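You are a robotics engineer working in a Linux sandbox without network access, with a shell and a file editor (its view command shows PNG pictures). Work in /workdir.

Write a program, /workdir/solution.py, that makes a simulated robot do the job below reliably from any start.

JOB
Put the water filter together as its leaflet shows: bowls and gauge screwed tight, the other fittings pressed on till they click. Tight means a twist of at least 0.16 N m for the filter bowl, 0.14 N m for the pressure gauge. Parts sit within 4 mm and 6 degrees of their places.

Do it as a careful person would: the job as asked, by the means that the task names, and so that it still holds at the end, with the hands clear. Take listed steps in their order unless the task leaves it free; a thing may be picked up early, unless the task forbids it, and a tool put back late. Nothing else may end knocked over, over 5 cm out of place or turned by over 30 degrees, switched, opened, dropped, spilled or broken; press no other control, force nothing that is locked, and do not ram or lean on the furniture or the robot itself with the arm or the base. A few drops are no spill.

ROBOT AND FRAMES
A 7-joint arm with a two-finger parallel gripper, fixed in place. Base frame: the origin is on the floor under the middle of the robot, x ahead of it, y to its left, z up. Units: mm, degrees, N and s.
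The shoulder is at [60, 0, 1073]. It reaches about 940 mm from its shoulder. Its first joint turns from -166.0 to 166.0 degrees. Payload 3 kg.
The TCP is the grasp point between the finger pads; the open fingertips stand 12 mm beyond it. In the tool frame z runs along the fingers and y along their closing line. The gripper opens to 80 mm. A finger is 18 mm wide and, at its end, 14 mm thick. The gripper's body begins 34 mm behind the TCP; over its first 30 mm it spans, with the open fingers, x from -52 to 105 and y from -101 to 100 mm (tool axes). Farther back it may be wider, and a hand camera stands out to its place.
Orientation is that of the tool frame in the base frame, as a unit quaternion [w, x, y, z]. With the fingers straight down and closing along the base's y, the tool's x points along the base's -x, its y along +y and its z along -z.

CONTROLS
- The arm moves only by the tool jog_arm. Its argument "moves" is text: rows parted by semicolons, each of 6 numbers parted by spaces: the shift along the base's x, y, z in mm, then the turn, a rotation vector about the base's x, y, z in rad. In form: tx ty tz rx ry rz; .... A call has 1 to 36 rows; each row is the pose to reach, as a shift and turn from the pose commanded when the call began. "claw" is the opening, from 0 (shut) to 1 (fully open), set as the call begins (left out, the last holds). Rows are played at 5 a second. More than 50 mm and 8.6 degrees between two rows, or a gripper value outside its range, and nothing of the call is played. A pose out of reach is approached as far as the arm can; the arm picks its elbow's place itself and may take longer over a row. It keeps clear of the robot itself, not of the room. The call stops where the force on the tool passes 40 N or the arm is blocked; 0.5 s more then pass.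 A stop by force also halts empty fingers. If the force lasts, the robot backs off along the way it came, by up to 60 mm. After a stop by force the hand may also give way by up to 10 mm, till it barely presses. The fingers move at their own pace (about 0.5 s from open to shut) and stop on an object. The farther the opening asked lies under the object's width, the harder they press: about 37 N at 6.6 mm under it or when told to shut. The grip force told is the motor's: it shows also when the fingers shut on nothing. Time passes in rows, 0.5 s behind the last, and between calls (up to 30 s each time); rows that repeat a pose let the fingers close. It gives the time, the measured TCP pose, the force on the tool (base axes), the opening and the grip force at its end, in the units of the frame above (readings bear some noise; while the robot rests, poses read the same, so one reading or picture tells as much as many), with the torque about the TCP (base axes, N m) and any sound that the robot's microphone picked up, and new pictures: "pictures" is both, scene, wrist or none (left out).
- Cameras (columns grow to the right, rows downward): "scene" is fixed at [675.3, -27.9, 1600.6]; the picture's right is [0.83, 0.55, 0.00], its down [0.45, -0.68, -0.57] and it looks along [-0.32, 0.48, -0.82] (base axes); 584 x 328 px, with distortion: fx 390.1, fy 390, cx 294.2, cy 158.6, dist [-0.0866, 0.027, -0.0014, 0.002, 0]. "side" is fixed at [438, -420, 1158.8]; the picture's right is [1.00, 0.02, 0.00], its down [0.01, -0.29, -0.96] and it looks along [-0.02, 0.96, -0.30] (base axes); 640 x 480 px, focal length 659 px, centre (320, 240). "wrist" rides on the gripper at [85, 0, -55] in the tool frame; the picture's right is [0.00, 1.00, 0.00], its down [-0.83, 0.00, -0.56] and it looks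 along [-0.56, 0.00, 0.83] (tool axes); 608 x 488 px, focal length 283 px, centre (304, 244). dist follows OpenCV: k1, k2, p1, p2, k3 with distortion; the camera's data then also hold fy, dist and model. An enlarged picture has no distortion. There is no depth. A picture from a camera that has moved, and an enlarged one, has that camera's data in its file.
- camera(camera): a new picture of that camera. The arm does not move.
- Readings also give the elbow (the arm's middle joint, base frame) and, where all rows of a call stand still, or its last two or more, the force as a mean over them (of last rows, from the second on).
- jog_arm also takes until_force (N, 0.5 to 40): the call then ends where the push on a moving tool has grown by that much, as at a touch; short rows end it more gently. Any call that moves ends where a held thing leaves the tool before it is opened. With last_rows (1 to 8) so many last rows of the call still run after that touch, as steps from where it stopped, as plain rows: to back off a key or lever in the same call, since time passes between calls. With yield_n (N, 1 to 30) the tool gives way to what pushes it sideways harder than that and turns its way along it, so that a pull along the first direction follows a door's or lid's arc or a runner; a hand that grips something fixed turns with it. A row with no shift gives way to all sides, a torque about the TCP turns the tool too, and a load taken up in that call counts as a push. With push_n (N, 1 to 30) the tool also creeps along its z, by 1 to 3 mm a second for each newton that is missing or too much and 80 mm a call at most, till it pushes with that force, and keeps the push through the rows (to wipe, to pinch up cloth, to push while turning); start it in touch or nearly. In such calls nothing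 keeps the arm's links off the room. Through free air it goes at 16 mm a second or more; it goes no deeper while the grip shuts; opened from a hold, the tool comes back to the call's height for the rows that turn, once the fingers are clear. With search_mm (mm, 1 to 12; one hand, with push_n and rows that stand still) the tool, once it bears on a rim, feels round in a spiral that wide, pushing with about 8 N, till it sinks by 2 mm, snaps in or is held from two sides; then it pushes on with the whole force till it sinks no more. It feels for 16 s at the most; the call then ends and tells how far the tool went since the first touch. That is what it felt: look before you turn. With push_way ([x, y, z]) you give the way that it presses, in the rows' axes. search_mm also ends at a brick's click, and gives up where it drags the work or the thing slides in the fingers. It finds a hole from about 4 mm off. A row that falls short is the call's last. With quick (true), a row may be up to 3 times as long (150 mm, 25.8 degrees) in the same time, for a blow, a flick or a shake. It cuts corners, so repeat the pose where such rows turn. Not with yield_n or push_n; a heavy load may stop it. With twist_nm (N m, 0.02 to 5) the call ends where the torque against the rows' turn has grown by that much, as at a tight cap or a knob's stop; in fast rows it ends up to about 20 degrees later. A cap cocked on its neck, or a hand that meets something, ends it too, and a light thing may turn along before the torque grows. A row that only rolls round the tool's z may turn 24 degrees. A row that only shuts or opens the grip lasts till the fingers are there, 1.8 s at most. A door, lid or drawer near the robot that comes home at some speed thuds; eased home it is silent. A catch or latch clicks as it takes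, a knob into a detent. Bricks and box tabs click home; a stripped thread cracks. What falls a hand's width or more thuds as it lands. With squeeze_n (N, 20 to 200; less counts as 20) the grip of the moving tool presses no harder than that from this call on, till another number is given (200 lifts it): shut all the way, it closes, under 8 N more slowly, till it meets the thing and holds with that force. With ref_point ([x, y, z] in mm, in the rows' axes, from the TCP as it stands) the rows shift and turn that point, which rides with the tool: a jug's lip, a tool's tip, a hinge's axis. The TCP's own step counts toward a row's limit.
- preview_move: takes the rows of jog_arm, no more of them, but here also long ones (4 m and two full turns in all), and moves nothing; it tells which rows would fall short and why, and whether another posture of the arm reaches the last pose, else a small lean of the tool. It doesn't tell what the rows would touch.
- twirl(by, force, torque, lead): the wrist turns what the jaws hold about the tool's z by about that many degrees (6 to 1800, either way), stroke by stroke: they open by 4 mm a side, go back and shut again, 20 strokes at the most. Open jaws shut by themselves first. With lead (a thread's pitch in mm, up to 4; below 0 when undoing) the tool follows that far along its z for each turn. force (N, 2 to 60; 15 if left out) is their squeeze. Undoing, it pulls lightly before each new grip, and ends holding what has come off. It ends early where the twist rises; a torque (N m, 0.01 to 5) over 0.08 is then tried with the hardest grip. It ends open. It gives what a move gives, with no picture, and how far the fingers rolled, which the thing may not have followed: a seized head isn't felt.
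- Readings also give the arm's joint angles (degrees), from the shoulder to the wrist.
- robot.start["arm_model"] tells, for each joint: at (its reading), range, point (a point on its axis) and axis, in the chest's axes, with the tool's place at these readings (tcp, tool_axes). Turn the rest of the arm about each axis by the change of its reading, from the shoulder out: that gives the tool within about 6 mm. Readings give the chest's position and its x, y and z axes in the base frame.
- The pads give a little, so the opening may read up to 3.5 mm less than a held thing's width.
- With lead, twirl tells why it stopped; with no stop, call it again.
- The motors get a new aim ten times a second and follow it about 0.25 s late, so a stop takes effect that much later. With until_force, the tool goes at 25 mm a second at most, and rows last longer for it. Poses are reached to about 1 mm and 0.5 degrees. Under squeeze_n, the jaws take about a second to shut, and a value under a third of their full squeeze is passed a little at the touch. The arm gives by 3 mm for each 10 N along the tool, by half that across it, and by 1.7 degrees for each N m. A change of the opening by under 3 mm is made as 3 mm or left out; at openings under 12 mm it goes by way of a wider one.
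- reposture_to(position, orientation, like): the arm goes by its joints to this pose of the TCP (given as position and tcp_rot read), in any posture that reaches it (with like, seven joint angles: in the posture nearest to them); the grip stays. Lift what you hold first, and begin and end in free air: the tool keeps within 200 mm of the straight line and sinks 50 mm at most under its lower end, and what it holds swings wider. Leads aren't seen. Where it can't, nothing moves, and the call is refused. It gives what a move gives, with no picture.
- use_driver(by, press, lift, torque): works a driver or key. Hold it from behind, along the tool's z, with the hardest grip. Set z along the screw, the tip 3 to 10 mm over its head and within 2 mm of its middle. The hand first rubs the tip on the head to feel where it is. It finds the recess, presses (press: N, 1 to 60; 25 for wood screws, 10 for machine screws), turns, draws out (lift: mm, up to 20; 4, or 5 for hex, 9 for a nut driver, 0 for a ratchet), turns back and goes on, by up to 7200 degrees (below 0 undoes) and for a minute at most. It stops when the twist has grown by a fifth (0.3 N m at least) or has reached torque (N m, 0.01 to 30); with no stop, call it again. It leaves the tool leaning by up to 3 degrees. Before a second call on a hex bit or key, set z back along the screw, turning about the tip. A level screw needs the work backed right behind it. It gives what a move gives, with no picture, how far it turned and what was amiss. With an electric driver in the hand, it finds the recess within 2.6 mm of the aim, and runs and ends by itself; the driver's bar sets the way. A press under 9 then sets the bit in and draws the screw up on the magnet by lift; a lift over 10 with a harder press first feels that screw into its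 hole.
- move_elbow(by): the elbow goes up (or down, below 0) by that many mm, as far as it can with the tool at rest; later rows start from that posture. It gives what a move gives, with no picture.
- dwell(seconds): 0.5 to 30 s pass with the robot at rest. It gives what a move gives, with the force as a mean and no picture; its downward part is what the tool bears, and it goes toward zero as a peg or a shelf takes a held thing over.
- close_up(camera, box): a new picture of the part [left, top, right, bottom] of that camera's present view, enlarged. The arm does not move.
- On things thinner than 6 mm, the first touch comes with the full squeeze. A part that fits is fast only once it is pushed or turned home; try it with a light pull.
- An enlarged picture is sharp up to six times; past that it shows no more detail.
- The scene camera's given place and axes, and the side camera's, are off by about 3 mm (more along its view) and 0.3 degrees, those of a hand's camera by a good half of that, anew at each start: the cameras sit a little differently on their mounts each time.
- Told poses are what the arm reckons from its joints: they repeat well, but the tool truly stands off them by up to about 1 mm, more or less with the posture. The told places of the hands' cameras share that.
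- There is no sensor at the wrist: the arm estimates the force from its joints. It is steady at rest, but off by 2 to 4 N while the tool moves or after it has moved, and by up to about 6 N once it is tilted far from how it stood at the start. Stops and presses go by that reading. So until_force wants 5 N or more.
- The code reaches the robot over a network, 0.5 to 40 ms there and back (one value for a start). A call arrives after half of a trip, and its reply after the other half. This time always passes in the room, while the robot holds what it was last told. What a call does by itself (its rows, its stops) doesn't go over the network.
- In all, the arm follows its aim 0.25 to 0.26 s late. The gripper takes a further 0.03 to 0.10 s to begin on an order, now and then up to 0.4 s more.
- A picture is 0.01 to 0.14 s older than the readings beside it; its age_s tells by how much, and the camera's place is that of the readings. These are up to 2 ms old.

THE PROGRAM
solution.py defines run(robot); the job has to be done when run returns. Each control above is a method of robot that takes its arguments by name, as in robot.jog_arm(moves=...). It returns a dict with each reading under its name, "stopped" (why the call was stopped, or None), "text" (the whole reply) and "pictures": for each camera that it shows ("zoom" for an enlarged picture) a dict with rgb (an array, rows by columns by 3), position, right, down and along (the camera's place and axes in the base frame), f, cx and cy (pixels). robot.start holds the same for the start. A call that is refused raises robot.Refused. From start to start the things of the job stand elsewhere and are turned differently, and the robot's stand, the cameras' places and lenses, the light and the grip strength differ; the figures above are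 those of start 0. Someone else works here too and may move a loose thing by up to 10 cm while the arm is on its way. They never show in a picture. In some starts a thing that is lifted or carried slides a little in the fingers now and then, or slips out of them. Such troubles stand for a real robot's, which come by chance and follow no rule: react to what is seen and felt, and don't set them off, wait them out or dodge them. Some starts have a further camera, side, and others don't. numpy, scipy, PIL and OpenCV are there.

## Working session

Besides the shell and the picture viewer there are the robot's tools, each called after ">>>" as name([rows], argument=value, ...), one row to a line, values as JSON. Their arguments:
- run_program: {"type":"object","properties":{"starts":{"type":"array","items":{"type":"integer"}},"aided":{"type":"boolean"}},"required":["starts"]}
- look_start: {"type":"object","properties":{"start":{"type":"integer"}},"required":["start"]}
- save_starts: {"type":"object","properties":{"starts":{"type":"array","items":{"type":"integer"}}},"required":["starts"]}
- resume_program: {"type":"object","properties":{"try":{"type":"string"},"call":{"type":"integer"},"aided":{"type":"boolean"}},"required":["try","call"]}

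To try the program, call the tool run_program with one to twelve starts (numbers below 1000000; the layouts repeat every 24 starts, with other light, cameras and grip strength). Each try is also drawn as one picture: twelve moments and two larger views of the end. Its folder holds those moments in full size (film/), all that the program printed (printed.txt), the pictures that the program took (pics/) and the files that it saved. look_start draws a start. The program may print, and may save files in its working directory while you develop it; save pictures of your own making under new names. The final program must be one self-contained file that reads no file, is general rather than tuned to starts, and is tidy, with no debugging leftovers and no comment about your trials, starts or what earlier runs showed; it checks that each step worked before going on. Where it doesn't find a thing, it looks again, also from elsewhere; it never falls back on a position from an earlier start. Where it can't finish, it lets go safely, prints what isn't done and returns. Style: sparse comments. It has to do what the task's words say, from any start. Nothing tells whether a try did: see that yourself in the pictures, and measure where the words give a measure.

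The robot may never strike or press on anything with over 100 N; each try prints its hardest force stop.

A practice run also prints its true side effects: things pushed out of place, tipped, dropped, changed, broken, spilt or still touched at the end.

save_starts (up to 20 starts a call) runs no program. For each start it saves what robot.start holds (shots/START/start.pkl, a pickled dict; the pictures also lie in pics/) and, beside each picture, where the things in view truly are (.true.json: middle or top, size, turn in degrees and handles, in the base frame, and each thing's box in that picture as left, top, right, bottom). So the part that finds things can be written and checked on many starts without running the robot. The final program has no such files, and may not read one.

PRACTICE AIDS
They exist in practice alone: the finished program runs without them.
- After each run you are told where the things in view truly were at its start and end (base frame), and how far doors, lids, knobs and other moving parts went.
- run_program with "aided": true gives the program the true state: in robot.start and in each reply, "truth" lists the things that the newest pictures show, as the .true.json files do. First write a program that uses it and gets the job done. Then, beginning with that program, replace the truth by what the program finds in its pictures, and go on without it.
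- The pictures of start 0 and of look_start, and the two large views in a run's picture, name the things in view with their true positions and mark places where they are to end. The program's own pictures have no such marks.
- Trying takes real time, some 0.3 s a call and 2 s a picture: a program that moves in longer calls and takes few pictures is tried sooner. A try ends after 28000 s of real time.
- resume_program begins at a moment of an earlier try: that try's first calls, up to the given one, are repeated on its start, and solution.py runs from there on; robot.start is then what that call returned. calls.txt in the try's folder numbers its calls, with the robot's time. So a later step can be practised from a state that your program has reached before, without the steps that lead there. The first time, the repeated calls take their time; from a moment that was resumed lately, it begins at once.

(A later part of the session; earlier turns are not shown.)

```bash
cd /workdir; sed -n 1,105p prog/c_vision.py; cat prog/d_arm.py prog/e_plan.py
```

```text
# ---------------------------------------------------------------- vision

# Bounds on log(red/green), log(blue/green) and the brightest channel.
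COLOURS = {
    "red": ((0.6, 2.5), (-0.42, 0.2), (30, 999)),
    "orange": ((0.29, 0.72), (-1.0, -0.41), (65, 999)),
    "yellow": ((-0.03, 0.36), (-2.5, -0.55), (80, 999)),
    "green": ((-2.0, -0.35), (-1.0, -0.15), (25, 999)),
    "blue": ((-1.2, 0.02), (0.2, 1.3), (20, 999)),
    "bluish": ((-1.2, 0.2), (0.12, 1.3), (30, 999)),
    "black": ((-0.12, 0.12), (-0.1, 0.2), (1, 95)),
    "white": ((-0.08, 0.09), (-0.13, 0.1), (125, 999)),
    "steel": ((-0.1, 0.1), (-0.1, 0.14), (55, 999)),
    "clear": ((-0.25, 0.11), (-0.1, 0.3), (50, 999)),
    "pad": ((-0.15, 0.15), (-0.15, 0.2), (1, 100)),
    "dark": ((-3, 3), (-3, 3), (1, 45)),
    "mirror": ((-3, 3), (-3, 3), (1, 999)),
}
RESTING = (30, 30, 0.001, 0.001, 0.001, 30)
PERCHED = (30, 30, 3, 0.001, 0.001, 30)
TUMBLED = (30, 30, 10, 20, 20, 30)
ON_POST = (0.7, 0.7, 4, 0.2, 0.2, 10)
CELL = 12
CELLS = np.insert((np.indices((201, 201)).T - 100.0) * CELL, 2, TABLE, -1)
WOOD = np.array([89, 68.5, 54])


def shades(rgb):
    logs = np.log(rgb + 4)
    return np.stack([logs[..., 0] - logs[..., 1], logs[..., 2] - logs[..., 1], 0.4 * largest(logs)], -1)


def limits(colour):
    red, blue, bright = COLOURS[colour]
    return np.array([red, blue, 0.4 * np.log(np.add(bright, 4))], np.float32).T


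def likeness(shade, bounds):
    beyond = largest(np.maximum(bounds[..., 0, :] - shade, shade - bounds[..., 1, :]))
    return np.clip(1 - beyond / 0.1, 0, 1)


class View:
    """A picture, with its camera and the fingers that stand in it."""

    def __init__(self, picture, tool, opening, offset, gains):
        self.raw = cv2.GaussianBlur(np.asarray(picture["rgb"], np.float32), (0, 0), 0.6)
        self.axes = np.array([picture["right"], picture["down"], picture["along"]], float)
        self.eye = np.array(picture["position"], float) + tool[:3, :3] @ offset
        self.f, self.centre = picture["f"], np.array([picture["cx"], picture["cy"]]) - 0.5
        self.size = np.array(self.raw.shape[1::-1])
        self.tool = tool
        self.fingers = [solid.moved(tool).grown(1.5) for solid in fingers(opening) + [PALM]]
        self.balance(gains)

    def balance(self, gains):
        """Corrects the colours by the gains of the table's cells, and overexposed ones by the gains far off."""
        rays = self.rays(np.indices(self.size).T)
        spots = self.eye[:2] + rays[..., :2] * (TABLE - self.eye[2]) / np.minimum(rays[..., 2:], -0.1)
        cells = np.float32((spots - CELLS[0, 0, :2]) / CELL)
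        gain = cv2.remap(np.float32(gains), cells, None, cv2.INTER_LINEAR, borderMode=cv2.BORDER_REPLICATE)
        burnt = np.clip((self.raw.max(-1, keepdims=True) - 150) / 80, 0, 1)
        self.rgb = self.raw * (gain + burnt * (np.float32(gains[0, 0]) - gain))

    def project(self, points):
        local = (points - self.eye) @ self.axes.T
        depth = np.maximum(local[..., 2], 1)
        return self.centre + self.f * local[..., :2] / depth[..., None], depth

    def rays(self, pixels):
        return unit((pixels - self.centre) / self.f @ self.axes[:2] + self.axes[2])

    def within(self, pixels):
        return ((pixels > 3) & (pixels < self.size - 4)).all(-1)

    def sample(self, pixels):
        flat = np.clip(pixels, -1, self.size).astype(np.float32).reshape(-1, 2)
        rows = np.resize(flat, (len(flat) // 1000 + 1, 1000, 2))
        rgb = cv2.remap(self.rgb, rows, None, cv2.INTER_LINEAR, borderMode=cv2.BORDER_REPLICATE)
        return rgb.reshape(-1, 3)[:len(flat)].reshape(pixels.shape[:-1] + (3,))


def outline(solids, edges, poses, eye, n):
    """Points on the outline as seen from the eye, their outward ways, lengths and colours."""
    eye = apply(inv(poses), eye[None])
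    steps = (np.arange(n) + 0.5) / n * 2 - 1
    pieces = []
    for solid in solids:
        if not (solid.colour and solid.is_round):
            continue
        radius, _, half = solid.half
        axis, middle = solid.frame[:3, 2], solid.frame[:3, 3]
        height = ((eye - middle) @ axis)[..., None]
        aside = eye - middle - height * axis + 1e-6 * solid.frame[:3, 0]
        front = unit(aside)
        side = np.cross(axis, front)
        limb = np.arccos(np.minimum(1, radius / norm(aside, axis=-1, keepdims=True)))
        for end in (-1, 1):
            out = np.cos(limb) * front + end * np.sin(limb) * side
            if half > 1:
                pieces.append((middle + radius * out + half * steps[:, None] * axis, axis, out,
                               2 * half / n * (limb > 0), solid.colour))
            if solid.rims:
                facing = end * height > half
                arc = np.where(facing, np.pi - limb, limb)
# ---------------------------------------------------------------- the arm

HALF_BALL = unit(np.array(list(product((-1, 0, 1), (-1, 0, 1), (-1, 0))), float))


class Arm:
    """The arm's kinematics, for many postures (in rad) at once."""

    def __init__(self, start):
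        model = start["arm_model"]
        self.at = np.radians(model["at"])
        self.low, self.high = np.radians(model["range"]).T + np.radians([[4], [-4]])
        self.low[3] = np.radians(38)
        self.axes = unit(np.array(model["axis"], float))
        self.points = np.array(model["point"], float) + start["chest position"]
        self.shoulder = self.points[1]
        self.mishaps = []
        self.tool = np.eye(4)
        self.tool = inv(self.forward(np.radians([start["joint angles"]]))[0][0]) @ tool_pose(start)

    def over(self, spot, height):
        """A frame in easy reach at that height over the table near the spot, its x away from the shoulder."""
        out = spot - self.shoulder[:2]
        return shift(*self.shoulder[:2], TABLE + height) @ turn(Z, heading(out)) @ shift(np.clip(norm(out), 450, 680))

    def forward(self, q):
        """The tool's poses, and the joints' points and axes."""
        R, t = np.tile(np.eye(3), (len(q), 1, 1)), np.zeros((len(q), 3))
        points, axes = [], []
        for point, axis, change in zip(self.points, self.axes, (q - self.at).T[..., None, None]):
            points.append(R @ point + t)
            axes.append(R @ axis)
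            K = np.cross(np.eye(3), axis)
            R = R @ (np.eye(3) + np.sin(change) * K + (1 - np.cos(change)) * (K @ K))
            t = points[-1] - R @ point
        return pose(R, t) @ self.tool, np.stack(points, 1), np.stack(axes, 1)

    def postures(self, tools):
        """Elbow-up postures for these tool poses, and which of them get there."""
        wrist = tools[:, :3, 3] - 207 * tools[:, :3, 2] - self.shoulder
        q = np.tile(np.radians([0, 20, 0, 110, 0, 50, 0]), (len(tools), 1))
        q[:, 0] = np.arctan2(wrist[:, 1], wrist[:, 0])
        R = (inv(self.forward(q)[0]) @ tools)[:, :3, :3]
        middle = (self.low[6] + self.high[6]) / 2
        roll = np.arctan2(R[:, 1, 0] - R[:, 0, 1], R[:, 0, 0] + R[:, 1, 1])
        q[:, 6] = (roll - middle + np.pi) % (2 * np.pi) - np.pi + middle
        for _ in range(12):
            now, points, axes = self.forward(q)
            off = np.cross(now[:, :3, :3], tools[:, :3, :3], axis=1).sum(2) / 2
            miss = np.hstack([(tools[:, :3, 3] - now[:, :3, 3]) / 300, off])
            J = np.concatenate([np.cross(axes, now[:, None, :3, 3] - points) / 300, axes], 2)
            J[:, 2] = 0
            move = (J @ np.linalg.solve(J.transpose(0, 2, 1) @ J + 1e-3 * np.eye(6), miss[..., None]))[..., 0]
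            q = np.clip(q + move / np.maximum(1, 1.5 * np.abs(move).max(1, keepdims=True)), self.low, self.high)
        return q, norm(miss, axis=1) < 0.004

    def forearm(self, q):
        """A cloud on the underside of the forearm, which bulges out to one side at the wrist."""
        _, points, axes = self.forward(q)
        elbow, wrist = points[:, 3:4], points[:, 4:5]
        bulge = wrist + 70 * axes[:, 5:6] + 52 * HALF_BALL
        balls = [wrist + share * (elbow - wrist) + 70 * HALF_BALL for share in (0, 0.2, 0.4)]
        return np.concatenate([bulge, *balls], 1).transpose(2, 0, 1)

    def strain(self, q):
        """A cost for joints near their limits and for a wrist that is nearly straight."""
        room = np.degrees(np.minimum(q - self.low, self.high - q))
        return (2 * np.clip(1 - room / [20, 20, 20, 25, 20, 55, 25], 0, 1) ** 2).sum(1) + (
            np.clip(np.degrees(np.abs(q[:, 4])) / 45 - 1, 0, 2) ** 2)
# ---------------------------------------------------------------- planning

FINGER_SKIN = skin(fingers(2), 7)
HAND_SKIN = np.concatenate([skin(HAND, 14), skin([post(55, -260, -165)], 28)])
GAP = 10
TILTS = np.arange(-24, 24) * 7.5


def finger_skin(opening):
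    return FINGER_SKIN + np.sign(FINGER_SKIN) * Y * (np.asarray(opening)[..., None, None] / 2 - 1)


def cloud(poses, points):
    """Points under each of the poses, as x, y and z of shape (poses, points)."""
    poses = np.float32(poses)
    return np.moveaxis(poses[:, :3, :3] @ np.float32(points).swapaxes(-1, -2) + poses[:, :3, 3:], 1, 0)


class Relief:
    """The solids seen from above, grown by margins of 1.5, 3, 4.5, 7.5, 12 and 18 mm."""
    CELL = 1.5

    def __init__(self, solids):
        spans = np.array([s.frame[:2, 3] + np.outer((-1, 1), np.abs(s.frame[:2, :3]) @ s.half) for s in solids])
        self.corner = np.float32(spans.min((0, 1)) - 25)
        self.size = ((spans.max((0, 1)) + 25 - self.corner) / self.CELL).astype(int).tolist()
        top = np.zeros(self.size, np.float32)
        for solid, ((i, j), (k, m)) in zip(solids, ((spans - self.corner) / self.CELL).astype(int)):
            spots = self.corner + (np.moveaxis(np.mgrid[i:k + 1, j:m + 1], 0, -1) + 0.5) * self.CELL
            heights = 2000 - solid.entry(np.insert(spots, 2, 2000, -1), -Z)
            top[i:k + 1, j:m + 1] = np.maximum(top[i:k + 1, j:m + 1], heights)
        self.layers = []
        for cells in (1, 1, 1, 2, 3, 4):
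            disc = np.uint8(np.hypot(*np.ogrid[-cells:cells + 1, -cells:cells + 1]) < cells + 0.3)
            top = cv2.dilate(top, disc) + 0.6 * cells * self.CELL
            self.layers.append(top)

    def cells(self, points):
        i, j = (np.clip((points[k] - self.corner[k]) / self.CELL, 0, self.size[k] - 1).astype(np.int32) for k in (0, 1))
        return i * self.size[1] + j

    def margins(self, points):
        """How many of the margins each row of a cloud keeps."""
        cells, kept = self.cells(points), np.full(len(points[2]), len(self.layers))
        close = points[2] <= self.layers[-1].take(cells)
        rows, cells, heights = close.nonzero()[0], cells[close], points[2][close]
        for count, layer in reversed(list(enumerate(self.layers))):
            kept[rows[heights <= layer.take(cells)]] = count
        return kept

    def rise(self, points):
        """How far each row of a cloud has to rise to keep the widest margin."""
        return (np.maximum(self.layers[-1].take(self.cells(points)), TABLE) - points[2]).max(-1)


@dataclass(eq=False)
class Move:
    """A thing is taken at `source` and let go at `target`, to end at `rest`; `grasp` is the tool in its frame.

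    The goal is "seat", "stub" or "table".
    """
    thing: Thing
    seat: Seat
    goal: str
    rest: np.ndarray
    source: np.ndarray
    target: np.ndarray
    grasp: np.ndarray
    grip: Grip
    cost: float


def makeshift_grips(thing):
    """Level grips across a thing at any heading. It may turn as the fingers close."""
    points, grips = apply(thing.pose, skin(thing.kind.solids, 3)), []
    for solid in thing.solids:
        radius, _, half = solid.half
        spare = max(half - radius, 0)
        for along in np.linspace(-spare, spare, int(spare / 7) + 1 if half > 3 else 0):
            spot = apply(solid.frame, along * Z)
            spot[2] = max(spot[2], max(points[:, 2].min(), TABLE) + 7.5)
            for way, aside in product(range(0, 360, 15), (-5, 0, 5)):
                frame = shift(*spot) @ turn(Z, way) @ shift(aside)
                x, y, _ = apply(inv(frame), points).T
                y = y[(np.abs(x) < 11) & (np.abs(y) < 45)]
                if np.ptp(y) < 80 - GAP:
                    skew = max(np.ptp(y) - 2 * radius, 0)
                    cost = skew / 1.5 + np.ptp(y) / 10 + abs(aside) / 5 + norm(spot - thing.middle) / 30
                    frame = inv(thing.pose) @ frame @ shift(y=(y.min() + y.max()) / 2)
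                    grips.append(Grip(frame, np.ptp(y), cost, give=np.ptp(y) - 5))
    return grips


class Planner:
    """Chooses how to take and place the things of one kind, coming from above."""

    def __init__(self, arm, kind, held=None):
        self.arm, self.kind, self.held = arm, kind, held
        series = [(grip, grip.frame @ turn(Y, TILTS) @ DOWN @ shift(z=-back),
                   grip.cost + (back > 3) * (0.5 if grip.width < 45 else 2))
                  for grip in kind.grips for back in (3, 7)]
        if held:
            series.append((held.grip, held.grasp @ turn(Y, TILTS), 0))
        choices = [(grip, grasp, cost) for grip, grasps, cost in series for grasp in grasps]
        self.grips, self.grasps, self.prior = map(np.array, zip(*choices))
        self.widths = np.array([grip.width for grip in self.grips])

    def costs(self, tools, openings, T, relief, among=True):
        """The cost of each tool pose at the thing that stands at T, and the postures."""
        lean, slope = angle(tools[..., :3, 2], -Z), np.abs(90 - angle(tools[..., :3, 1], Z))
        openings = np.broadcast_to(openings, lean.shape)
        live = np.nonzero((lean < 92) & (slope < 20) & among)
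        cost, q = np.full(lean.shape, np.inf), np.zeros(lean.shape + (7,))
        own = Relief(Thing(self.kind, T).solids)
        for batch in np.array_split(np.transpose(live), len(live[0]) // 200 + 1):
            batch = tuple(batch.T)
            cost[batch] = self.crowding(tools[batch], openings[batch], relief, own)
        live = cost < np.inf
        q[live], reached = self.arm.postures(tools[live])
        cost[live] += np.where(reached & (relief.rise(self.arm.forearm(q[live])) < 0), self.arm.strain(q[live]), np.inf)
        for mishap in self.arm.mishaps:
            cost += 2 * ((norm(tools[..., :2, 3] - mishap[:2, 3], axis=-1) < 25)
                         & (np.abs(tools[..., :3, :3] - mishap[:3, :3]).max((-1, -2)) < 0.2))
        return cost + (lean / 45) ** 2 + (slope / 10) ** 2, q

    def crowding(self, tools, openings, relief, own):
        tips = cloud(tools, finger_skin(openings))
        cost = np.array([np.inf, 6, 2, 0.7, 0.2, 0, 0])[relief.margins(tips)]
        # A finger has room under the spout's arch.
        cost[(own.margins(tips) == 0) & (self.kind is not SPOUT) | (tips[2].min(1) < TABLE + 1.5)] = np.inf
        free = cost < np.inf
        body = cloud(tools[free], HAND_SKIN)
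        cost[free] += (np.array([np.inf, np.inf, np.inf, 3, 1, 0.3, 0])[relief.margins(body)]
                       + np.array([np.inf, np.inf, 2, 0.5, 0, 0, 0])[own.margins(body)]
                       + np.interp(body[2].min(1) - TABLE, (4, 15), (2, 0), left=np.inf))
        return cost

    def options(self, T, relief, among=True):
        """For each grasp of the thing at T its least cost, and the equivalent pose that has it."""
        poses = T @ self.kind.symmetries
        cost = self.costs(poses[:, None] @ self.grasps, self.widths + GAP, T, relief, among)[0]
        return cost.min(0), poses[cost.argmin(0)]

    def ease(self, T, relief):
        """The cost of the best grasp of the thing at T."""
        cost = (self.options(T, relief, self.prior < 0.1)[0] + self.prior).min()
        return cost if cost < 2 else (self.options(T, relief)[0] + self.prior).min()

    def askew(self, cost, poses):
        """The options when a squat thing may also be left leaning a little, to right itself."""
        index, steps = np.arange(len(cost)), np.arange(-3, 4)[:, None]
        other = index - index % len(TILTS) + (index + steps) % len(TILTS)
        total = cost[other] + np.array([4, 1, 0.5, 0])[3 - np.abs(steps)]
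        other = other[total.argmin(0), index]
        return total.min(0), poses[other] @ self.grasps[other] @ inv(self.grasps)

    def move(self, thing, seat, goal, relief, stops=(), straight=True):
        """The first move of the cheapest way to the goal, straight or by some of the stops (name, pose)."""
        if self.held:
            take, sources = np.full(len(self.grasps), np.inf), np.broadcast_to(thing.pose, self.grasps.shape)
            take[-len(TILTS) // 2] = 0
        else:
            take, sources = self.options(thing.pose, relief)
        exact = np.array([grip.exact for grip in self.grips])
        finish, targets = self.options(goal, relief, exact & (bool(stops) | (take < np.inf)))
        finish += (angle((targets @ self.grasps)[:, :3, 2], -Z) / 35) ** 2
        ways = [(finish if straight else finish + np.inf, targets, ("seat" if seat else "table", goal))]
        if stops:
            leave = [self.options(T, relief) for _, T in stops]
            arrive = [self.askew(*option) if name == "table" and self.kind.is_squat else option
                      for (name, _), option in zip(stops, leave)]
            leave_cost, arrive_cost = (np.array([cost for cost, _ in side]) for side in (leave, arrive))
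            onward = finish if straight else np.minimum(finish, 20)
            for _ in range(4):
                through = arrive_cost + (leave_cost + self.prior + onward).min(1, keepdims=True) + 3
                onward = np.minimum(onward, through.min(0))
            ways += zip(through, (poses for _, poses in arrive), stops)
        total = take + self.prior + np.array([way[0] for way in ways])
        way, k = np.unravel_index(total.argmin(), total.shape)
        return Move(thing, seat, *ways[way][2], sources[k], ways[way][1][k], self.grasps[k], self.grips[k],
                    total[way, k])

    def stroke(self, T, depth, relief):
        """The best grasp for screwing the thing at T down: cost, first tool pose, degrees and grip."""
        step = 7.5
        tools = (T @ turn(Z, -np.arange(48) * step))[:, None] @ self.grasps
        steep = angle(self.grasps[:, :3, 2], -Z) < 50
        (high, q), (low, _) = (self.costs(level @ tools, self.widths + GAP, level @ T, relief, steep)
                               for level in shift(z=[0, -depth]))
        cost = worst = np.maximum(high, low) + self.prior
        best = (np.inf, None, 0, None)
        for n in range(1, 17):
            wraps = np.abs(np.roll(q[..., 6], -n, 0) - np.roll(q[..., 6], 1 - n, 0)) > 1
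            worst = np.maximum(worst, np.where(wraps, np.inf, np.roll(cost, -n, 0)))
            first, k = np.unravel_index(worst.argmin(), worst.shape)
            total = worst[first, k] + 20 / n
            if total < best[0]:
                best = (total, tools[first, k], n * step, self.grips[k])
        return best
```

```bash
cd /workdir; cat prog/f_hand.py prog/g_world.py
```

```text
# ---------------------------------------------------------------- moving and looking

def paced(path, mm, degrees):
    """Poses along a path, no farther apart than that."""
    path = np.array(path)
    far, turned = apart(path[1:], path[:-1])
    along = np.r_[0, np.cumsum(np.maximum(far / mm, turned / degrees) + 1e-6)]
    marks = np.linspace(0, along[-1], int(along[-1] + 1.99))[1:]
    return list(pose(Slerp(along, Rotation.from_matrix(path[:, :3, :3]))(marks).as_matrix(),
                     np.stack([np.interp(marks, along, path[:, k, 3]) for k in range(3)], 1)))


class Hand:
    def __init__(self, robot):
        self.robot, self.reading, self.arm = robot, robot.start, Arm(robot.start)
        self.aim, self.offset, self.gains, self.heard = self.pose, np.zeros(3), np.ones((1, 1, 3)), ""

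    @property
    def pose(self):
        return tool_pose(self.reading)

    @property
    def width(self):
        return self.reading["width"]

    def call(self, control, **arguments):
        try:
            self.reading = {**self.reading, **getattr(self.robot, control)(**arguments)}
        except self.robot.Refused as refusal:
            raise Trouble(f"refused: {refusal}") from None
        self.heard += "".join(line for line in self.reading["text"].splitlines() if "heard" in line)
        return self.reading["stopped"]

    def moves(self, poses):
        """The poses as rows, with turns that count on past half a circle."""
        rows, last = [], np.zeros(3)
        for T in poses:
            short = rotvec(T[:3, :3] @ self.aim[:3, :3].T)
            last = min(short, short - 2 * np.pi * unit(short), key=lambda vector: norm(vector - last))
            rows.append(" ".join(f"{value:.4f}" for value in (*(T - self.aim)[:3, 3], *last)))
        return "; ".join(rows)

    def can_play(self, poses):
        self.call("preview_move", moves=self.moves(poses[::-1 - len(poses) // 36][::-1]))
        return "fall short" not in self.reading["text"]

    def play(self, poses, **options):
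        """Goes through the poses, one a row. Tells whether a touch, twist or search that was asked for ended it."""
        while poses:
            poses = paced([self.aim, poses[0]], 48, 8.4)[:-1] + poses
            rows, poses = poses[:36], poses[36:]
            stopped = self.call("jog_arm", moves=self.moves(rows), **options)
            far, turned = apart(self.pose, rows[-1])
            # Under a load the arm stands off its aim and comes back to it later.
            adrift = (far > 1.2 or turned > 1) and not options.keys() & {"claw", "twist_nm"}
            self.aim = self.pose if stopped or adrift else rows[-1]
            if "push_n" in options:
                return "two sides" in (stopped or "")
            if stopped and "asked" in stopped:
                return True
            if stopped:
                raise Trouble(stopped)
            if "out of reach" in self.reading["text"] and (far > 4 or turned > 3):
                raise FellShort("the arm fell short")
        return False

    def rise(self, mm, back=0):
        """Backs off along the fingers, then rises."""
        clear = self.aim @ shift(z=-back)
        self.play(paced([self.aim, clear, shift(z=mm) @ clear], 20, 7))

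    def unwind(self):
        """Rises as far as the joints allow, and takes a plain posture high over the table."""
        with suppress(FellShort):
            self.rise(max(0, TABLE + 330 - self.aim[2, 3]))
        goals = self.arm.over(self.aim[:2, 3], 380) @ turn(Z, [-60, 0, 60, 120, 180]) @ DOWN
        postures = np.degrees(self.arm.postures(goals)[0])
        for k in np.argsort(np.abs(postures[:, 6] - self.reading["joint angles"][6])):
            with suppress(Trouble):
                self.call("reposture_to", position=goals[k, :3, 3].tolist(), like=postures[k].tolist(),
                          orientation=np.roll(Rotation.from_matrix(goals[k, :3, :3]).as_quat(), 1).tolist())
                break
        self.aim = self.pose

    def descend(self, goal, mm, force):
        """Goes across to stand over the goal, then down. Tells how high above it a touch ended that."""
        above = shift(z=self.aim[2, 3] - goal[2, 3]) @ goal
        touched = self.play(paced([self.aim, above], 5, 2) + paced([above, goal], mm, 2), until_force=force)
        return self.pose[2, 3] - goal[2, 3] if touched else 0

    def stay(self, rows, **options):
        self.play([self.aim] * rows, **options)

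    def open(self, opening):
        self.stay(1, claw=min(opening, 80) / 80)

    def unjam(self):
        """An open pad may still cling to a bowl's wall. A dip feels that, and a twist under load undoes it."""
        home, claw = self.aim, self.width / 80
        for twist in (14, 17, 20, 20):
            before = self.reading["ft_force"][2]
            self.play([shift(z=-5) @ home] * 2, claw=claw)
            if self.reading["ft_force"][2] < before + 7.5:
                return
            with suppress(Trouble):
                swing = turn(Y, twist * np.sin(np.linspace(0, 2 * np.pi, 36)))
                self.play(list(shift(z=-10) @ home @ swing), claw=claw)
            self.play(paced([self.aim, home], 5, 3) + [home], claw=claw)

    def tug(self):
        """Tells whether the held thing resists a light pull."""
        home = self.aim
        resists = self.play(paced([home, shift(z=8) @ home], 1.5, 2), until_force=7)
        self.play([home] * 2)
        return resists

    def inch_shut(self):
        """Closes in small steps, so that a thing that is met askew swings round gently."""
        for opening in np.arange(self.width - 3, 11, -3):
            self.open(opening)
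            if self.width > opening + 2.5:
                return

    def close(self, squeeze):
        self.stay(4, claw=0, squeeze_n=squeeze)

    def push(self, force, rows=8, **options):
        return self.play([self.aim] * rows, push_n=force, push_way=[0, 0, -1], **options)

    def click(self):
        """Presses down harder and harder, and tells whether a click came."""
        for force in (10, 17, 24, 30):
            if "snap" not in self.heard:
                self.push(force)
        # Past the greatest push_n, the arm's own spring adds some 3 N for each mm.
        with suppress(Trouble):
            for _ in range(4):
                if "snap" not in self.heard and norm(self.reading["ft_force"]) < 37:
                    self.play([shift(z=-1) @ self.aim] * 5)
        return self.ease_off()

    def ease_off(self):
        """Takes the push off, and tells whether a click has come."""
        self.push(2, rows=5)
        return "snap" in self.heard

    def skin(self, load=()):
        return np.concatenate([HAND_SKIN, finger_skin(self.width), np.reshape(load, (-1, 3))])

    def way_to(self, goal, relief, load, floor):
        """A way to the goal, or to as far above it as keeps off the relief and `floor` mm over the table."""
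        posture = self.arm.postures(goal[None])[0][0]
        now = np.radians(self.reading["joint angles"])
        path = self.arm.forward(np.linspace(now, posture, int(np.abs(posture - now).max() / 0.02) + 2))[0]
        path[0], path[-1] = self.aim, goal
        points = cloud(path, self.skin(load))
        rise = np.maximum(relief.rise(points) + 10, TABLE + floor - points[2].min(1))
        level = maximum_filter1d(path[:, 2, 3] + np.maximum(rise, 0), 7)
        path[:, 2, 3] = np.minimum(np.maximum.accumulate(level), np.maximum.accumulate(level[::-1])[::-1])
        return paced([self.aim, path[0]], 30, 7) + [path[0]] + paced(path, 40, 7)

    def travel(self, *whither):
        if not self.can_play(self.way_to(*whither)):
            self.unwind()
        self.play(self.way_to(*whither))

    def look(self, box=None):
        self.stay(2, pictures="none" if box else "wrist")
        if box:
            self.call("close_up", camera="wrist", box=box)
        picture = self.reading["pictures"]["zoom" if box else "wrist"]
        return View(picture, self.pose, self.width, self.offset, self.gains)

    def calibrate(self):
        """Takes the camera's colour cast and its true place from the open fingers."""
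        self.open(80)
        self.gains = np.ones((1, 1, 3))
        view = self.look([114, 250, 494, 488])
        self.gains = white_gain(view, self.width)
        view.balance(self.gains)
        offset, score = camera_offset(view, self.width)
        if score > 0.5:
            self.offset = self.offset + offset
        return score > 0.5
# ---------------------------------------------------------------- what stands where

def assembly(seats):
    """The base with these seats filled. Once it is tight, the middle bowl serves as its handle."""
    handle = STEPS[2][0]
    grips = [Grip(handle.place @ BOWL.grips[0].frame @ turn(Z, side), BOWL.grips[0].width) for side in (0, 180)]
    return replace(BASE, details=BASE.details + [s.moved(seat.place) for seat in seats for s in seat.kind.solids],
                   grips=grips if handle in seats else [] if seats else BASE.grips)


def swivels(thing):
    """The thing's pose and, where a nozzle is all that shows its heading, more beside it."""
    pivot = shift(*thing.pose[:3, 3])
    ways = (0,) if thing.kind is not ELBOW else np.arange(12) * 30 if thing.seat else (0, 25, -25)
    return pivot @ turn(Z, ways) @ inv(pivot) @ thing.pose


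class World:
    """The things as last seen, and the seats that are done."""

    def __init__(self, arm):
        self.arm, self.things, self.done, self.snags = arm, [], [], []
        self.base = self.site = self.ground = None

    def of(self, *kinds):
        return [thing for thing in self.things if thing.kind in kinds]

    def wanted(self, kind):
        return kind.count - len(self.of(kind)) - sum(seat.kind is kind for seat in self.done)

    def solids(self, but=()):
        return [solid for thing in self.things if thing not in but for solid in thing.solids]

    def relief(self, but=(), more=()):
        return Relief([block((0, 0, 0), (1, 1, 1)), *self.solids(but), *more])

    def reach(self, spots):
        return norm(spots[..., :2] - self.arm.shoulder[:2], axis=-1)

    def around(self, middle, radius, reach=950):
        """The test for spots that lie in a circle, off the robot's stand and within that reach."""
        return lambda spots: ((norm(spots - middle, axis=1) < radius)
                              & (self.reach(spots) > 250) & (self.reach(spots) < reach))

    def inside(self, spot):
        """How far a spot lies inside the part of the table on which the things first stood."""
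        return cv2.pointPolygonTest(self.ground, (float(spot[0]), float(spot[1])), True)

    def open_seats(self):
        """The seats of the leaflet's present step that may be filled next."""
        step = next(([seat for seat in step if seat not in self.done] for step in STEPS
                     if not set(step) <= set(self.done)), [])
        return [seat for seat in step if seat.kind.count == 1 or seat is step[0]]

    def due(self):
        return self.of(*(seat.kind for seat in self.open_seats()))

    def start_of(self, seat):
        return self.base.pose @ seat.place @ shift(z=seat.thread)

    def fast_seat_under(self, thing):
        return next((seat for seat in self.open_seats() if seat.is_fast and seat.kind is thing.kind
                     and apart(thing.pose, self.start_of(seat))[0] < 12), None)

    def finish(self, thing):
        self.things.remove(thing)
        self.done.append(thing.seat)
        self.base.kind, self.base.doubts = assembly(self.done), 0

    def put(self, thing, T):
        if thing is self.base:
            for rider in self.things:
                if rider.seat:
                    rider.pose = T @ inv(thing.pose) @ rider.pose
        thing.pose = T

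    def follow(self, thing, views):
        """Refits a thing. Tells whether the views bear it out; None if they show too little of its place."""
        others = self.solids([thing])
        if judge(thing.kind, thing.pose, views, others)[2] < 0.15:
            return None
        T, score = best_fit(thing.kind, swivels(thing), views, others, 6)
        if score < (0.4 if apart(T, thing.pose)[0] > 3 else 0.2):
            return False
        self.put(thing, T)
        return True

    def hiders(self, kind, but=()):
        return self.solids([*but, *self.of(HOLDER) * (kind is SPOUT)])

    def refind(self, thing, views):
        """Searches around the place of a thing that may have shifted or tipped."""
        found = detect(thing.kind, 1, views, self.hiders(thing.kind, [thing]),
                       self.around(thing.middle[:2], 130 * thing.doubts), swivels(thing), thorough=thing.doubts > 2)
        if found:
            thing.pose = found[0].pose
        return bool(found)

    def is_there(self, thing, views):
        if thing.seat:
            return thing.doubts < 2
        return self.refind(thing, views) if thing.doubts else self.follow(thing, views) is not False

    def search(self, kind, views, region, thorough=False):
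        found = True
        while found and self.wanted(kind) > 0:
            found = detect(kind, self.wanted(kind), views, self.hiders(kind), region, thorough=thorough)
            self.things += found
            if kind is SPOUT and found and found[0].pose[2, 2] > 0.9:
                self.things = [thing for thing in self.things if thing.kind is not HOLDER]
                self.things.append(Thing(HOLDER, found[0].pose @ inv(SPOUT.rests[0])))

    def search_seat(self, seat, views):
        """Looks whether a missing part has fallen onto its post."""
        if self.wanted(seat.kind) > 0:
            starts = self.start_of(seat) @ turn(Z, np.arange(1 if seat.kind.is_round else 12) * 30)
            T, score = best_fit(seat.kind, starts, views, self.solids(), 6, ON_POST, starts[0])
            if score > 0.42:
                self.things.append(Thing(seat.kind, starts[0] if seat.turns else T, seat))

    def find_base(self, views):
        if self.base and self.follow(self.base, views) is not False:
            return True
        others = self.solids([thing for thing in self.things if thing.seat or thing is self.base])
        found = detect(assembly(self.done), 1, views, others, self.around(self.arm.shoulder[:2], 1100))
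        if found and self.base:
            self.put(self.base, found[0].pose)
        elif found:
            self.base = found[0]
            self.things += found
        return bool(found)

    def take_stock(self, views, held, thorough):
        """Forgets the loose things that have gone, and searches around the base for what is missing."""
        middle, first = self.base.pose[:2, 3], self.ground is None
        if first:
            self.search(LEAFLET, views, self.around(middle + 450 * unit(middle - self.arm.shoulder[:2]), 700, np.inf))
        gone = [thing for thing in self.of(*LIDS, *PARTS) if thing is not held and not self.is_there(thing, views)]
        self.things = [thing for thing in self.things if thing not in gone]
        for kind in [lid for lid in LIDS if first or any(thing.kind is lid for thing in gone)] + PARTS:
            self.search(kind, views, self.around(middle, 520))
        if first:
            self.ground = cv2.convexHull(np.float32(
                [thing.pose[:2, 3] if thing.kind is LEAFLET else thing.middle[:2] for thing in self.things]))
        elif thorough:
            for seat in self.open_seats():
                self.search_seat(seat, views)
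            for kind in PARTS:
                self.search(kind, views, self.around(middle, 520), thorough=True)

    def free_spots(self, thing):
        """A few spots on the table with room around them, in easy reach."""
        low, high = self.ground.min((0, 1)), self.ground.max((0, 1))
        spots = np.mgrid[low[0]:high[0]:15, low[1]:high[1]:15].reshape(2, -1).T
        inside = np.array([self.inside(spot) for spot in spots])
        spots, inside = spots[inside > 10], inside[inside > 10]
        solids = self.solids([thing]) + Thing(assembly(SEATS), self.site).solids
        points = np.vstack([solid.surface(15) for solid in solids] + self.snags)
        tall = np.clip((points[:, 2] - TABLE - 30) * 0.4, 0, 30)
        room = np.array([(norm(points[:, :2] - spot, axis=1) - tall).min() for spot in spots])
        for due in set(self.due()) - {thing}:
            room = np.minimum(room, np.maximum(norm(spots - due.middle[:2], axis=1) - 70, room - 25))
        merit = np.minimum(room, np.minimum(inside + 35, 80))
        merit -= 0.25 * np.maximum(0, np.abs(self.reach(spots) - 600) - 70)
        chosen = []
        for _ in range(2):
            chosen.append(spots[merit.argmax()])
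            merit[norm(spots - chosen[-1], axis=1) < 90] = -np.inf
        return chosen

    def stops(self, thing, seat, relief):
        """Poses in which a thing may be left on its way: on the table, or loosely on its stub."""
        kind = thing.kind
        rests = kind.rests[1:] if kind is SPOUT else [
            rest for rest in kind.rests if rest[2, 2] > -0.9 or thing.pose[2, 2] < -0.9]
        stops = [("table", shift(*spot, TABLE) @ turn(Z, way) @ shift(*-apply(rest, kind.middle)[:2]) @ rest)
                 for spot in self.free_spots(thing) for rest in rests
                 for way in range(0, 1 if kind.is_round and abs(rest[2, 2]) > 0.9 else 360, 30)]
        if kind is SPOUT and seat in self.open_seats():
            stops += [("stub", self.start_of(seat) @ shift(z=2) @ turn(Z, way)) for way in range(0, 360, 15)]
        return [(name, T) for name, T in stops
                if relief.margins(cloud(shift(z=[24 * (name == "stub")]) @ T, kind.skin))[0] > 3]

    def route(self, thing, seat, straight=True, held=None):
        planner, relief = Planner(self.arm, thing.kind, held), self.relief([thing])
        move = planner.move(thing, seat, self.start_of(seat), relief, straight=straight)
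        if move.cost > 5.5 and (held or planner.ease(thing.pose, relief) < np.inf):
            move = planner.move(thing, seat, self.start_of(seat), relief, self.stops(thing, seat, relief), straight)
        return move

    def set_aside(self, thing):
        seat = next(seat for seat in SEATS if seat.kind is thing.kind and seat not in self.done)
        return self.route(thing, seat, straight=False)

    def unblocking(self, cases, kind=None):
        """Moves that take a part out of the hand's way to a thing at some pose, the most helpful first."""
        blockers = []
        for thing, T in cases:
            planner = Planner(self.arm, kind or thing.kind)
            near = [other for other in self.of(*PARTS) if other is not thing and norm(other.middle - T[:3, 3]) < 450]

            def ease(gone):
                return min(planner.ease(T, self.relief([thing, *gone])), 20)

            now, free = ease([]), ease(near)
            for other in near * bool(free + 1 < now):
                gain = max(now - ease([other]), (ease(set(near) - {other}) - free) / 2)
                blockers += [(norm(other.middle - T[:3, 3]) / 100 - gain, other)] * bool(gain > 0.3)
        for _, other in sorted(blockers, key=lambda entry: entry[0]):
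            self.snags.append(other.middle)
            yield self.set_aside(other)

    def fetching(self, things):
        """Moves that bring a part that no usual grip gets at to where there is room."""
        for thing in things:
            usual, relief = Planner(self.arm, thing.kind), self.relief([thing])
            if usual.ease(thing.pose, relief) < np.inf:
                continue
            kind = replace(thing.kind, grips=makeshift_grips(thing), is_round=False)
            foot = shift(*-thing.middle[:2], -apply(thing.pose, thing.kind.skin)[:, 2].min()) @ thing.pose
            rests = shift(*self.free_spots(thing)[0], TABLE) @ turn(Z, np.arange(12) * 30) @ foot
            if Planner(self.arm, kind).ease(thing.pose, relief) < np.inf:
                for rest in sorted(rests, key=lambda T: usual.ease(T, relief)):
                    yield Planner(self.arm, kind).move(thing, None, rest, relief)
            yield from self.unblocking([(thing, thing.pose)], kind)

    def shut_in_by(self, move):
        """The loose parts that would be hard to take once this move's seat is filled."""
        loose = self.of(*PARTS)
        now, then = self.relief(loose), self.relief(loose, Thing(move.thing.kind, move.target).solids)
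        for thing in loose:
            if thing is not move.thing and norm(thing.middle[:2] - move.target[:2, 3]) < 330:
                planner = Planner(self.arm, thing.kind)
                cost = planner.ease(thing.pose, then)
                if cost > 4 and cost >= planner.ease(thing.pose, now) + 1:
                    yield thing

    def askance(self, poses):
        """By how many degrees the base's front faces away from the robot."""
        return angle(poses[..., :2, 1], poses[..., :2, 3] - self.arm.shoulder[:2])

    def hemmed_in(self, parts, solids):
        """Those of the parts that are hard to take with these solids in place of the base."""
        relief = self.relief([self.base, *self.of(*PARTS)], solids)
        return (part for part in parts if Planner(self.arm, part.kind).ease(part.pose, relief) > 7.5)

    def siting(self):
        """Moves toward a site at which the base faces the robot and leaves room to take every part."""
        base, parts = self.base, self.of(*PARTS)
        backward = bool(self.askance(base.pose) > 100)
        stuck = set(self.hemmed_in(parts, base.solids)) - set(self.hemmed_in(parts, []))
        if not (base.kind.grips and (backward or stuck)):
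            return
        bulk = [solid.grown(3) for solid in base.kind.solids] + [POST_ROW]
        x, y, way = np.mgrid[-140:141:20, -140:141:20, -30:31:10].reshape(3, -1)
        sites = shift(x, y) @ base.pose @ turn(Z, 180 * backward + way)
        points = cloud(sites, BASE.skin)
        covers = {part: Relief(part.solids).margins(points) < 5 for part in parts}
        cost = (np.abs(self.reach(sites[:, :3, 3]) - 640) / 100 + np.hypot(x, y) / 200 + self.askance(sites) / 60
                + sum(covers.values()) + np.where(self.relief([base, *parts]).margins(points) < 6, np.inf, 0))
        for spout in self.of(SPOUT):
            cost += np.maximum(0, 190 - norm(sites[:, :2, 3] - spout.middle[:2], axis=1)) / 30
        for k in np.argsort(cost)[:min(400, np.isfinite(cost).sum())]:
            if not any(self.hemmed_in(stuck, [solid.moved(sites[k]) for solid in bulk])):
                self.site = sites[k]
                in_the_way = [part for part in parts if covers[part][k]]
                yield from map(self.set_aside, in_the_way)
                if not in_the_way:
                    yield Planner(self.arm, base.kind).move(base, None, sites[k], self.relief([base]))
                return

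    def moves(self):
        """What could be done next, in the order of preference."""
        if not self.done:
            yield from self.siting()
        self.site = self.base.pose
        due = sorted(((thing, seat) for seat in self.open_seats() for thing in self.of(seat.kind)),
                     key=lambda pair: -pair[0].pose[2, 2])
        routes = []
        for thing, seat in due:
            routes.append(self.route(thing, seat))
            if routes[-1].cost < 1.5:
                break
        for move in sorted(routes, key=lambda move: move.cost)[:1]:
            if move.cost < np.inf and move.goal == "seat" and not move.thing.kind.is_squat:
                for thing in self.shut_in_by(move):
                    yield self.set_aside(thing)
                    yield from self.unblocking([(thing, thing.pose)])
                    yield from self.fetching([thing])
            yield move
        yield from self.unblocking([(thing, T) for thing, seat in due for T in (thing.pose, self.start_of(seat))])
        yield from self.fetching([thing for thing, _ in due])
        yield from self.siting()

    def next_move(self):
        return next((move for move in self.moves() if move.cost < np.inf), None)
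```

```bash
cd /workdir; cat prog/h_job.py
```

```text
# ---------------------------------------------------------------- the job

SURVEY = np.array([(-70, 230), (-70, -190), (-130, 10)])


class Job:
    def __init__(self, robot):
        self.hand = Hand(robot)
        self.world = World(self.hand.arm)
        self.held = self.placed = self.vantage = None
        self.upset, self.troubles, self.flaws = False, 0, []
        self.chance = np.random.default_rng(0)
        scene = robot.start["pictures"]["scene"]
        eye, along = np.array(scene["position"]), np.array(scene["along"])
        self.search_at = (eye + along * (TABLE - eye[2]) / along[2])[:2]

    def travel(self, goal, floor=40):
        but, load = [], ()
        if self.held:
            but, load = [self.held.thing], apply(inv(self.held.grasp), self.held.thing.kind.skin)
        self.hand.travel(goal, self.world.relief(but), load, floor)

    def look(self):
        view = self.hand.look()
        if self.held:
            self.held.thing.pose = self.hand.pose @ inv(self.held.grasp)
        return view

    def look_down(self, spot):
        camera = self.hand.arm.over(spot, 460) @ turn(Z, 165) @ turn(Y, 34) @ DOWN
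        self.travel(camera @ shift(-85, 0, 55), floor=150 if self.held else 300)
        view = self.look()
        if self.held:
            view.fingers += [solid.grown(6) for solid in self.held.thing.solids]
        return view

    def look_across(self, tool):
        """A picture with the hand at that place, turned a quarter to the easier side."""
        arm = self.hand.arm
        poses = pose(rotation(np.outer((-1, 1), Z) * np.pi / 2) @ tool[:3, :3], tool[:3, 3])
        q, reached = arm.postures(poses)
        self.travel(poses[np.where(reached, arm.strain(q), np.inf).argmin()])
        return self.look()

    def survey(self):
        """Looks over the table from above, from other places after each trouble, and takes stock."""
        hand, world = self.hand, self.world
        jitter = self.chance.normal(0, 40 * np.clip(self.troubles - 1, 0, 2), (4, 2))
        if world.ground is None and not hand.calibrate():
            self.look_down(self.search_at + jitter[3])
            hand.calibrate()
        views = [self.look_down(self.search_at + jitter[3])]
        middle = world.base.pose[:2, 3] if world.find_base(views) else self.search_at
        out = unit(middle - hand.arm.shoulder[:2])
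        views += [self.look_down(middle + spot) for spot in (SURVEY + jitter[:3]) @ [out, (-out[1], out[0])]]
        if world.ground is None:
            hand.gains = hand.gains * wood_gains(views, middle)
            for view in views:
                view.balance(hand.gains)
        if not world.find_base(views):
            raise Trouble("the base isn't to be seen")
        world.take_stock(views, self.held and self.held.thing, thorough=self.troubles > 1)
        missing = [kind.name for kind in PARTS if world.wanted(kind) > 0]
        if missing and self.troubles < 3:
            raise Trouble("not to be seen: " + ", ".join(missing))
        self.search_at = None
        if self.held and self.held.seat:
            self.reroute(straight=self.held.goal == "seat" and self.troubles % 2 == 1)

    def reroute(self, straight):
        move = self.world.route(self.held.thing, self.held.seat, straight, self.held)
        if move.cost < np.inf:
            self.held = move

    def confirm(self, thing, views):
        """Refits a thing. What two surveys have borne out is believed."""
        if self.world.follow(thing, views) is False and thing.doubts < 2:
            raise thing.trouble("isn't where it was")

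    def check_room(self, tool, thing):
        points = cloud(shift(z=[2]) @ tool, self.hand.skin())
        if not self.world.relief([thing]).margins(points)[0]:
            raise Trouble(f"no room for the hand at the {thing.kind.name}")

    def feel_down(self, goal, mm, force, leeway):
        if self.hand.descend(goal, mm, force) > leeway:
            self.world.snags.append(self.hand.pose[:3, 3])
            raise Trouble("something is in the way")

    def hover(self, thing, tool, opening):
        """Brings the hand over a thing, and gives `tool` anew for where the thing is then seen."""
        hand, world = self.hand, self.world
        grasp = inv(thing.pose) @ tool
        hand.open(opening)
        above = shift(z=max(60, Relief(thing.solids).rise(cloud(tool[None], hand.skin()))[0])) @ tool
        views = [self.look_across(above)] if thing.kind is SPOUT else []
        self.travel(above)
        if hand.pose[2, 3] > above[2, 3] + 20:
            self.feel_down(above, 5, 10, 5)
        views.append(self.look())
        if thing.seat:
            self.confirm(world.base, views)
        if not thing.seat or thing.kind is SPOUT:
            self.confirm(thing, views)
        self.check_room(thing.pose @ grasp, thing)
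        return thing.pose @ grasp

    def straddle(self, thing, tool, width):
        tool = self.hover(thing, tool, width + GAP)
        if self.hand.descend(tool, 5, 8) > 2:
            raise thing.trouble("doesn't fit between the fingers")
        return tool

    def grip(self, thing, grip, squeeze=60):
        self.hand.close(20 if thing.kind is SEAL else squeeze)
        if not -grip.give < self.hand.width - grip.width < 3:
            self.hand.open(grip.width + GAP)
            raise thing.trouble("wasn't caught")

    def release(self, thing, grip):
        self.held = None
        self.hand.open(grip.width + GAP)
        if thing.kind is BOWL:
            self.hand.unjam()

    def set_down(self, thing, T):
        """Notes a thing as left on the table, to be looked for there."""
        thing.pose, thing.seat, thing.doubts, self.search_at = T, None, 1, T[:2, 3]

    def set_home(self, thing):
        """Notes a thing as fitted, to be inspected from just above the hand's place."""
        self.placed, self.vantage = thing, inv(self.world.base.pose) @ shift(z=60) @ self.hand.aim

    def take(self, move):
        hand, thing = self.hand, move.thing
        tool = self.straddle(thing, move.source @ move.grasp, move.grip.width)
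        if move.grip not in thing.kind.grips:
            hand.inch_shut()
        self.grip(thing, move.grip)
        seat = self.world.fast_seat_under(thing)
        if seat and self.troubles and hand.tug():
            return self.leave_on(seat, thing, move.grip)
        off = inv(tool) @ hand.pose
        move.grasp = move.grasp @ shift(off[0, 3], 0, off[2, 3]) @ turn(Y, np.degrees(rotvec(off[:3, :3])[1]))
        self.held, thing.seat = move, None

    def leave_on(self, seat, thing, grip):
        """Lets go of a part that has clicked on already, or that hangs in its thread and is yet to be tried."""
        thing.pose, thing.seat, thing.turned, thing.doubts = self.world.start_of(seat), seat, 360 * seat.turns, 0
        if seat.clicks:
            self.set_home(thing)
        self.release(thing, grip)
        self.hand.rise(60)

    def check_hold(self):
        """A part that has swung round between the pads has to be set down and taken anew."""
        move, width = self.held, self.hand.width
        if width < move.grip.width - move.grip.give - 1:
            if width > 8:
                move.grip = replace(move.grip, width=width, exact=False)
            raise Trouble(f"the {move.thing.kind.name} has slipped")

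    def lower(self, tool):
        """Lowers the held thing onto its post, feeling for that if need be. The spout stops short of its click."""
        hand, seat = self.hand, self.held.seat
        depth, force = (3, 4) if seat.kind is SPOUT else (-2, 10)
        for _ in range(3):
            short = hand.descend(shift(z=depth) @ tool, 3, 6) + depth
            self.check_hold()
            if short < 4.5:
                return
            found = hand.push(force, search_mm=5)
            self.check_hold()
            if found and seat.is_fast or hand.pose[2, 3] - tool[2, 3] < (seat.lead_in - seat.thread) / 2:
                return
            tool = shift(*(hand.pose - tool)[:2, 3]) @ tool
        # A bowl may hang in its thread by now, so the screwing has to tell.
        if seat.kind is not BOWL:
            raise Trouble(f"the {seat.kind.name} doesn't go on")

    def square_up(self, place):
        """Leaves the spout on its stub and takes it by the level top of its arch, which turns it true to the pads."""
        hand, move = self.hand, self.held
        self.held, move.thing.pose, move.thing.seat = None, place, move.seat
        move.grasp = pose(move.grasp[:3, :3], (22, 0, 144))
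        hand.open(move.grip.width + GAP + 4)
        hand.play(paced([hand.aim, place @ move.grasp], 5, 2) + [place @ move.grasp])
        self.grip(move.thing, move.grip)
        self.held, move.thing.seat = move, None

    def fit_seated(self, thing):
        """Fits a thing on its post to a new picture. Gives its pose, the score and whether enough of it shows."""
        world, views = self.world, [self.look()]
        self.confirm(world.base, views)
        others, thing.pose = world.solids([thing]), world.base.pose @ thing.seat.place
        T, score = best_fit(thing.kind, swivels(thing), views, others, 6, ON_POST, thing.pose)
        return T, score, judge(thing.kind, T, views, others)[2] > 0.3

    def check_heading(self, thing):
        T, score, _ = self.fit_seated(thing)
        if score < 0.5 or apart(T, thing.pose)[1] > 3.5:
            thing.pose, thing.seat = T, thing.seat if score >= 0.5 else None
            raise thing.trouble("doesn't stand right on its stub")

    def press(self, place):
        """Presses the held thing home in the pinch, else with the shut fingertips. The elbow may swivel in a pinch."""
        hand, move, thing = self.hand, self.held, self.held.thing
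        if thing.kind is SPOUT and "snap" not in hand.heard:
            self.square_up(place)
        if hand.ease_off() if thing.kind is ELBOW else hand.click():
            return
        self.held, thing.pose, thing.seat = None, place, move.seat
        hand.open(move.grip.width + GAP)
        hand.rise(60)
        if thing.kind is ELBOW:
            self.check_heading(thing)
        hand.close(20)
        hand.descend(shift(z=-60) @ hand.aim, 3, 6)
        if not hand.click():
            raise thing.trouble("doesn't click")

    def deliver(self):
        hand, world, move = self.hand, self.world, self.held
        thing, seat, on_table = move.thing, move.seat, move.goal == "table"
        height = 30 if on_table else seat.lead_in - seat.thread + 10
        base = world.base.pose
        self.travel(shift(z=height) @ move.target @ move.grasp)
        for last in (False, True):
            if not on_table:
                self.confirm(world.base, [self.look()])
            moved = UPRIGHT if on_table else world.base.pose @ inv(base)
            tool = moved @ move.target @ move.grasp
            self.check_room(tool, thing)
            if last or hand.pose[2, 3] < tool[2, 3] + height + 25:
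                break
            self.feel_down(shift(z=height) @ tool, 5, 8, 5)
        hand.heard = ""
        if on_table:
            self.feel_down(shift(z=-3) @ tool, 3, 6, 20)
            self.set_down(thing, move.rest)
        else:
            self.lower(tool)
            if move.goal == "seat" and seat.clicks:
                self.press(moved @ move.rest)
            if move.goal == "seat" and not seat.turns:
                self.set_home(thing)
            thing.pose, thing.seat, thing.turned, thing.doubts = moved @ move.rest, seat, 0, 0
        self.release(thing, move.grip)
        hand.rise(60, back=35 * (move.goal == "stub"))

    def screw(self, thing):
        """Turns a thing down stroke by stroke, slowly near the end, till it resists two grips in a row."""
        hand, seat = self.hand, thing.seat
        cost, first, span, grip = Planner(hand.arm, thing.kind).stroke(
            thing.pose, seat.thread, self.world.relief([thing]))
        if cost == np.inf:
            raise Trouble(f"no room to turn the {thing.kind.name}")
        first = self.straddle(thing, first, grip.width)
        axis, full, stops, gone = shift(*thing.pose[:3, 3]), 360 * seat.turns, 0, 0

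        def helix(degrees, lead):
            depth = seat.thread * (min(thing.turned, full - 60) + lead) / full
            return list(axis @ shift(z=-depth) @ turn(Z, -degrees) @ inv(axis) @ first)

        while stops < 2:
            if thing.turned > 2 * full:
                thing.seat = None
                raise thing.trouble("doesn't tighten")
            if gone:
                self.release(thing, grip)
                hand.play(helix(np.linspace(gone, 0, int(gone / 7.5) + 2)[1:], 0))
            self.grip(thing, grip, (25 if thing.kind is BOWL else 40) + 20 * bool(thing.turned > full + 90))
            fast = np.clip(full - 60 - thing.turned, 0, span) * (not stops)
            angles = np.r_[np.arange(0, fast, 7.5), np.arange(fast, span, 1.5), span][1:]
            stopped = hand.play(helix(angles, angles + 60), twist_nm=0.45)
            gone = apart(hand.pose, first)[1]
            stops = (stops + 1 if gone < 10 else 1) if stopped else 0
            thing.turned += gone
        self.set_home(thing)
        self.release(thing, grip)
        hand.rise(60)

    def inspect(self, thing):
        """Looks whether a thing sits in its place."""
        world, seat = self.world, thing.seat
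        if apart(self.hand.pose, world.base.pose @ self.vantage)[0] > 10:
            self.travel(world.base.pose @ self.vantage)
        T, score, shown = self.fit_seated(thing)
        self.placed, place = None, thing.pose
        if shown and not seat.is_fast and (score < 0.2 or T[2, 3] > place[2, 3] + 4):
            thing.pose, thing.seat = T, seat if score >= 0.2 else None
            raise thing.trouble("isn't in its place")
        if score > 0.4 and not thing.kind.is_round and apart(T, place)[1] > 6:
            self.flaws.append(f"{thing.kind.name} (clicked on askew)")
        world.finish(thing)

    def recover(self):
        """Gets the hand clear after a trouble, and has the table surveyed."""
        hand, move = self.hand, self.held
        self.upset, self.troubles = False, self.troubles + 1
        if self.search_at is None:
            self.search_at = hand.pose[:2, 3]
            hand.arm.mishaps.append(hand.pose)
        hand.stay(3)
        if move and hand.width < move.grip.width - move.grip.give - 1:
            self.held = None
            if move.thing is self.world.base:
                move.thing.pose = move.source
            else:
                self.world.things.remove(move.thing)
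        if not self.held:
            hand.open(hand.width + GAP)
        hand.unwind()

    def advance(self):
        world = self.world
        waiting = [thing for thing in world.things if thing.seat and thing.seat.turns]
        if self.upset:
            self.recover()
        elif self.search_at is not None:
            self.survey()
        elif self.held:
            self.deliver()
        elif self.placed:
            self.inspect(self.placed)
        elif waiting:
            self.screw(waiting[0])
        else:
            move = world.next_move()
            if move is None:
                for thing in world.due():
                    thing.doubts += 1
                raise Trouble(f"no way to fit the {world.open_seats()[0].kind.name}")
            self.take(move)

    def fill_seat(self):
        """Works till one more seat is done, and tells whether that came about."""
        done, self.troubles = len(self.world.done), 0
        for _ in range(60):
            try:
                self.advance()
            except Trouble as trouble:
                print("Looking again:", trouble)
                self.upset = True
            if len(self.world.done) > done or self.troubles > 10:
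                break
        return len(self.world.done) > done

    def withdraw(self):
        """Sets down what is still held, and clears the hand."""
        hand = self.hand
        with suppress(Trouble):
            if self.held and self.held.seat:
                self.reroute(straight=False)
                self.deliver()
        with suppress(Trouble):
            if self.held:
                hand.descend(shift(z=TABLE - hand.pose[2, 3]) @ hand.pose, 5, 6)
            hand.open(hand.width + GAP)
            hand.unwind()


def run(robot):
    job = Job(robot)
    while job.world.open_seats() and job.fill_seat():
        pass
    job.withdraw()
    left = job.flaws + [seat.kind.name for seat in SEATS if seat not in job.world.done]
    print("Not done: " + ", ".join(left) if left else "The filter is put together.")
```

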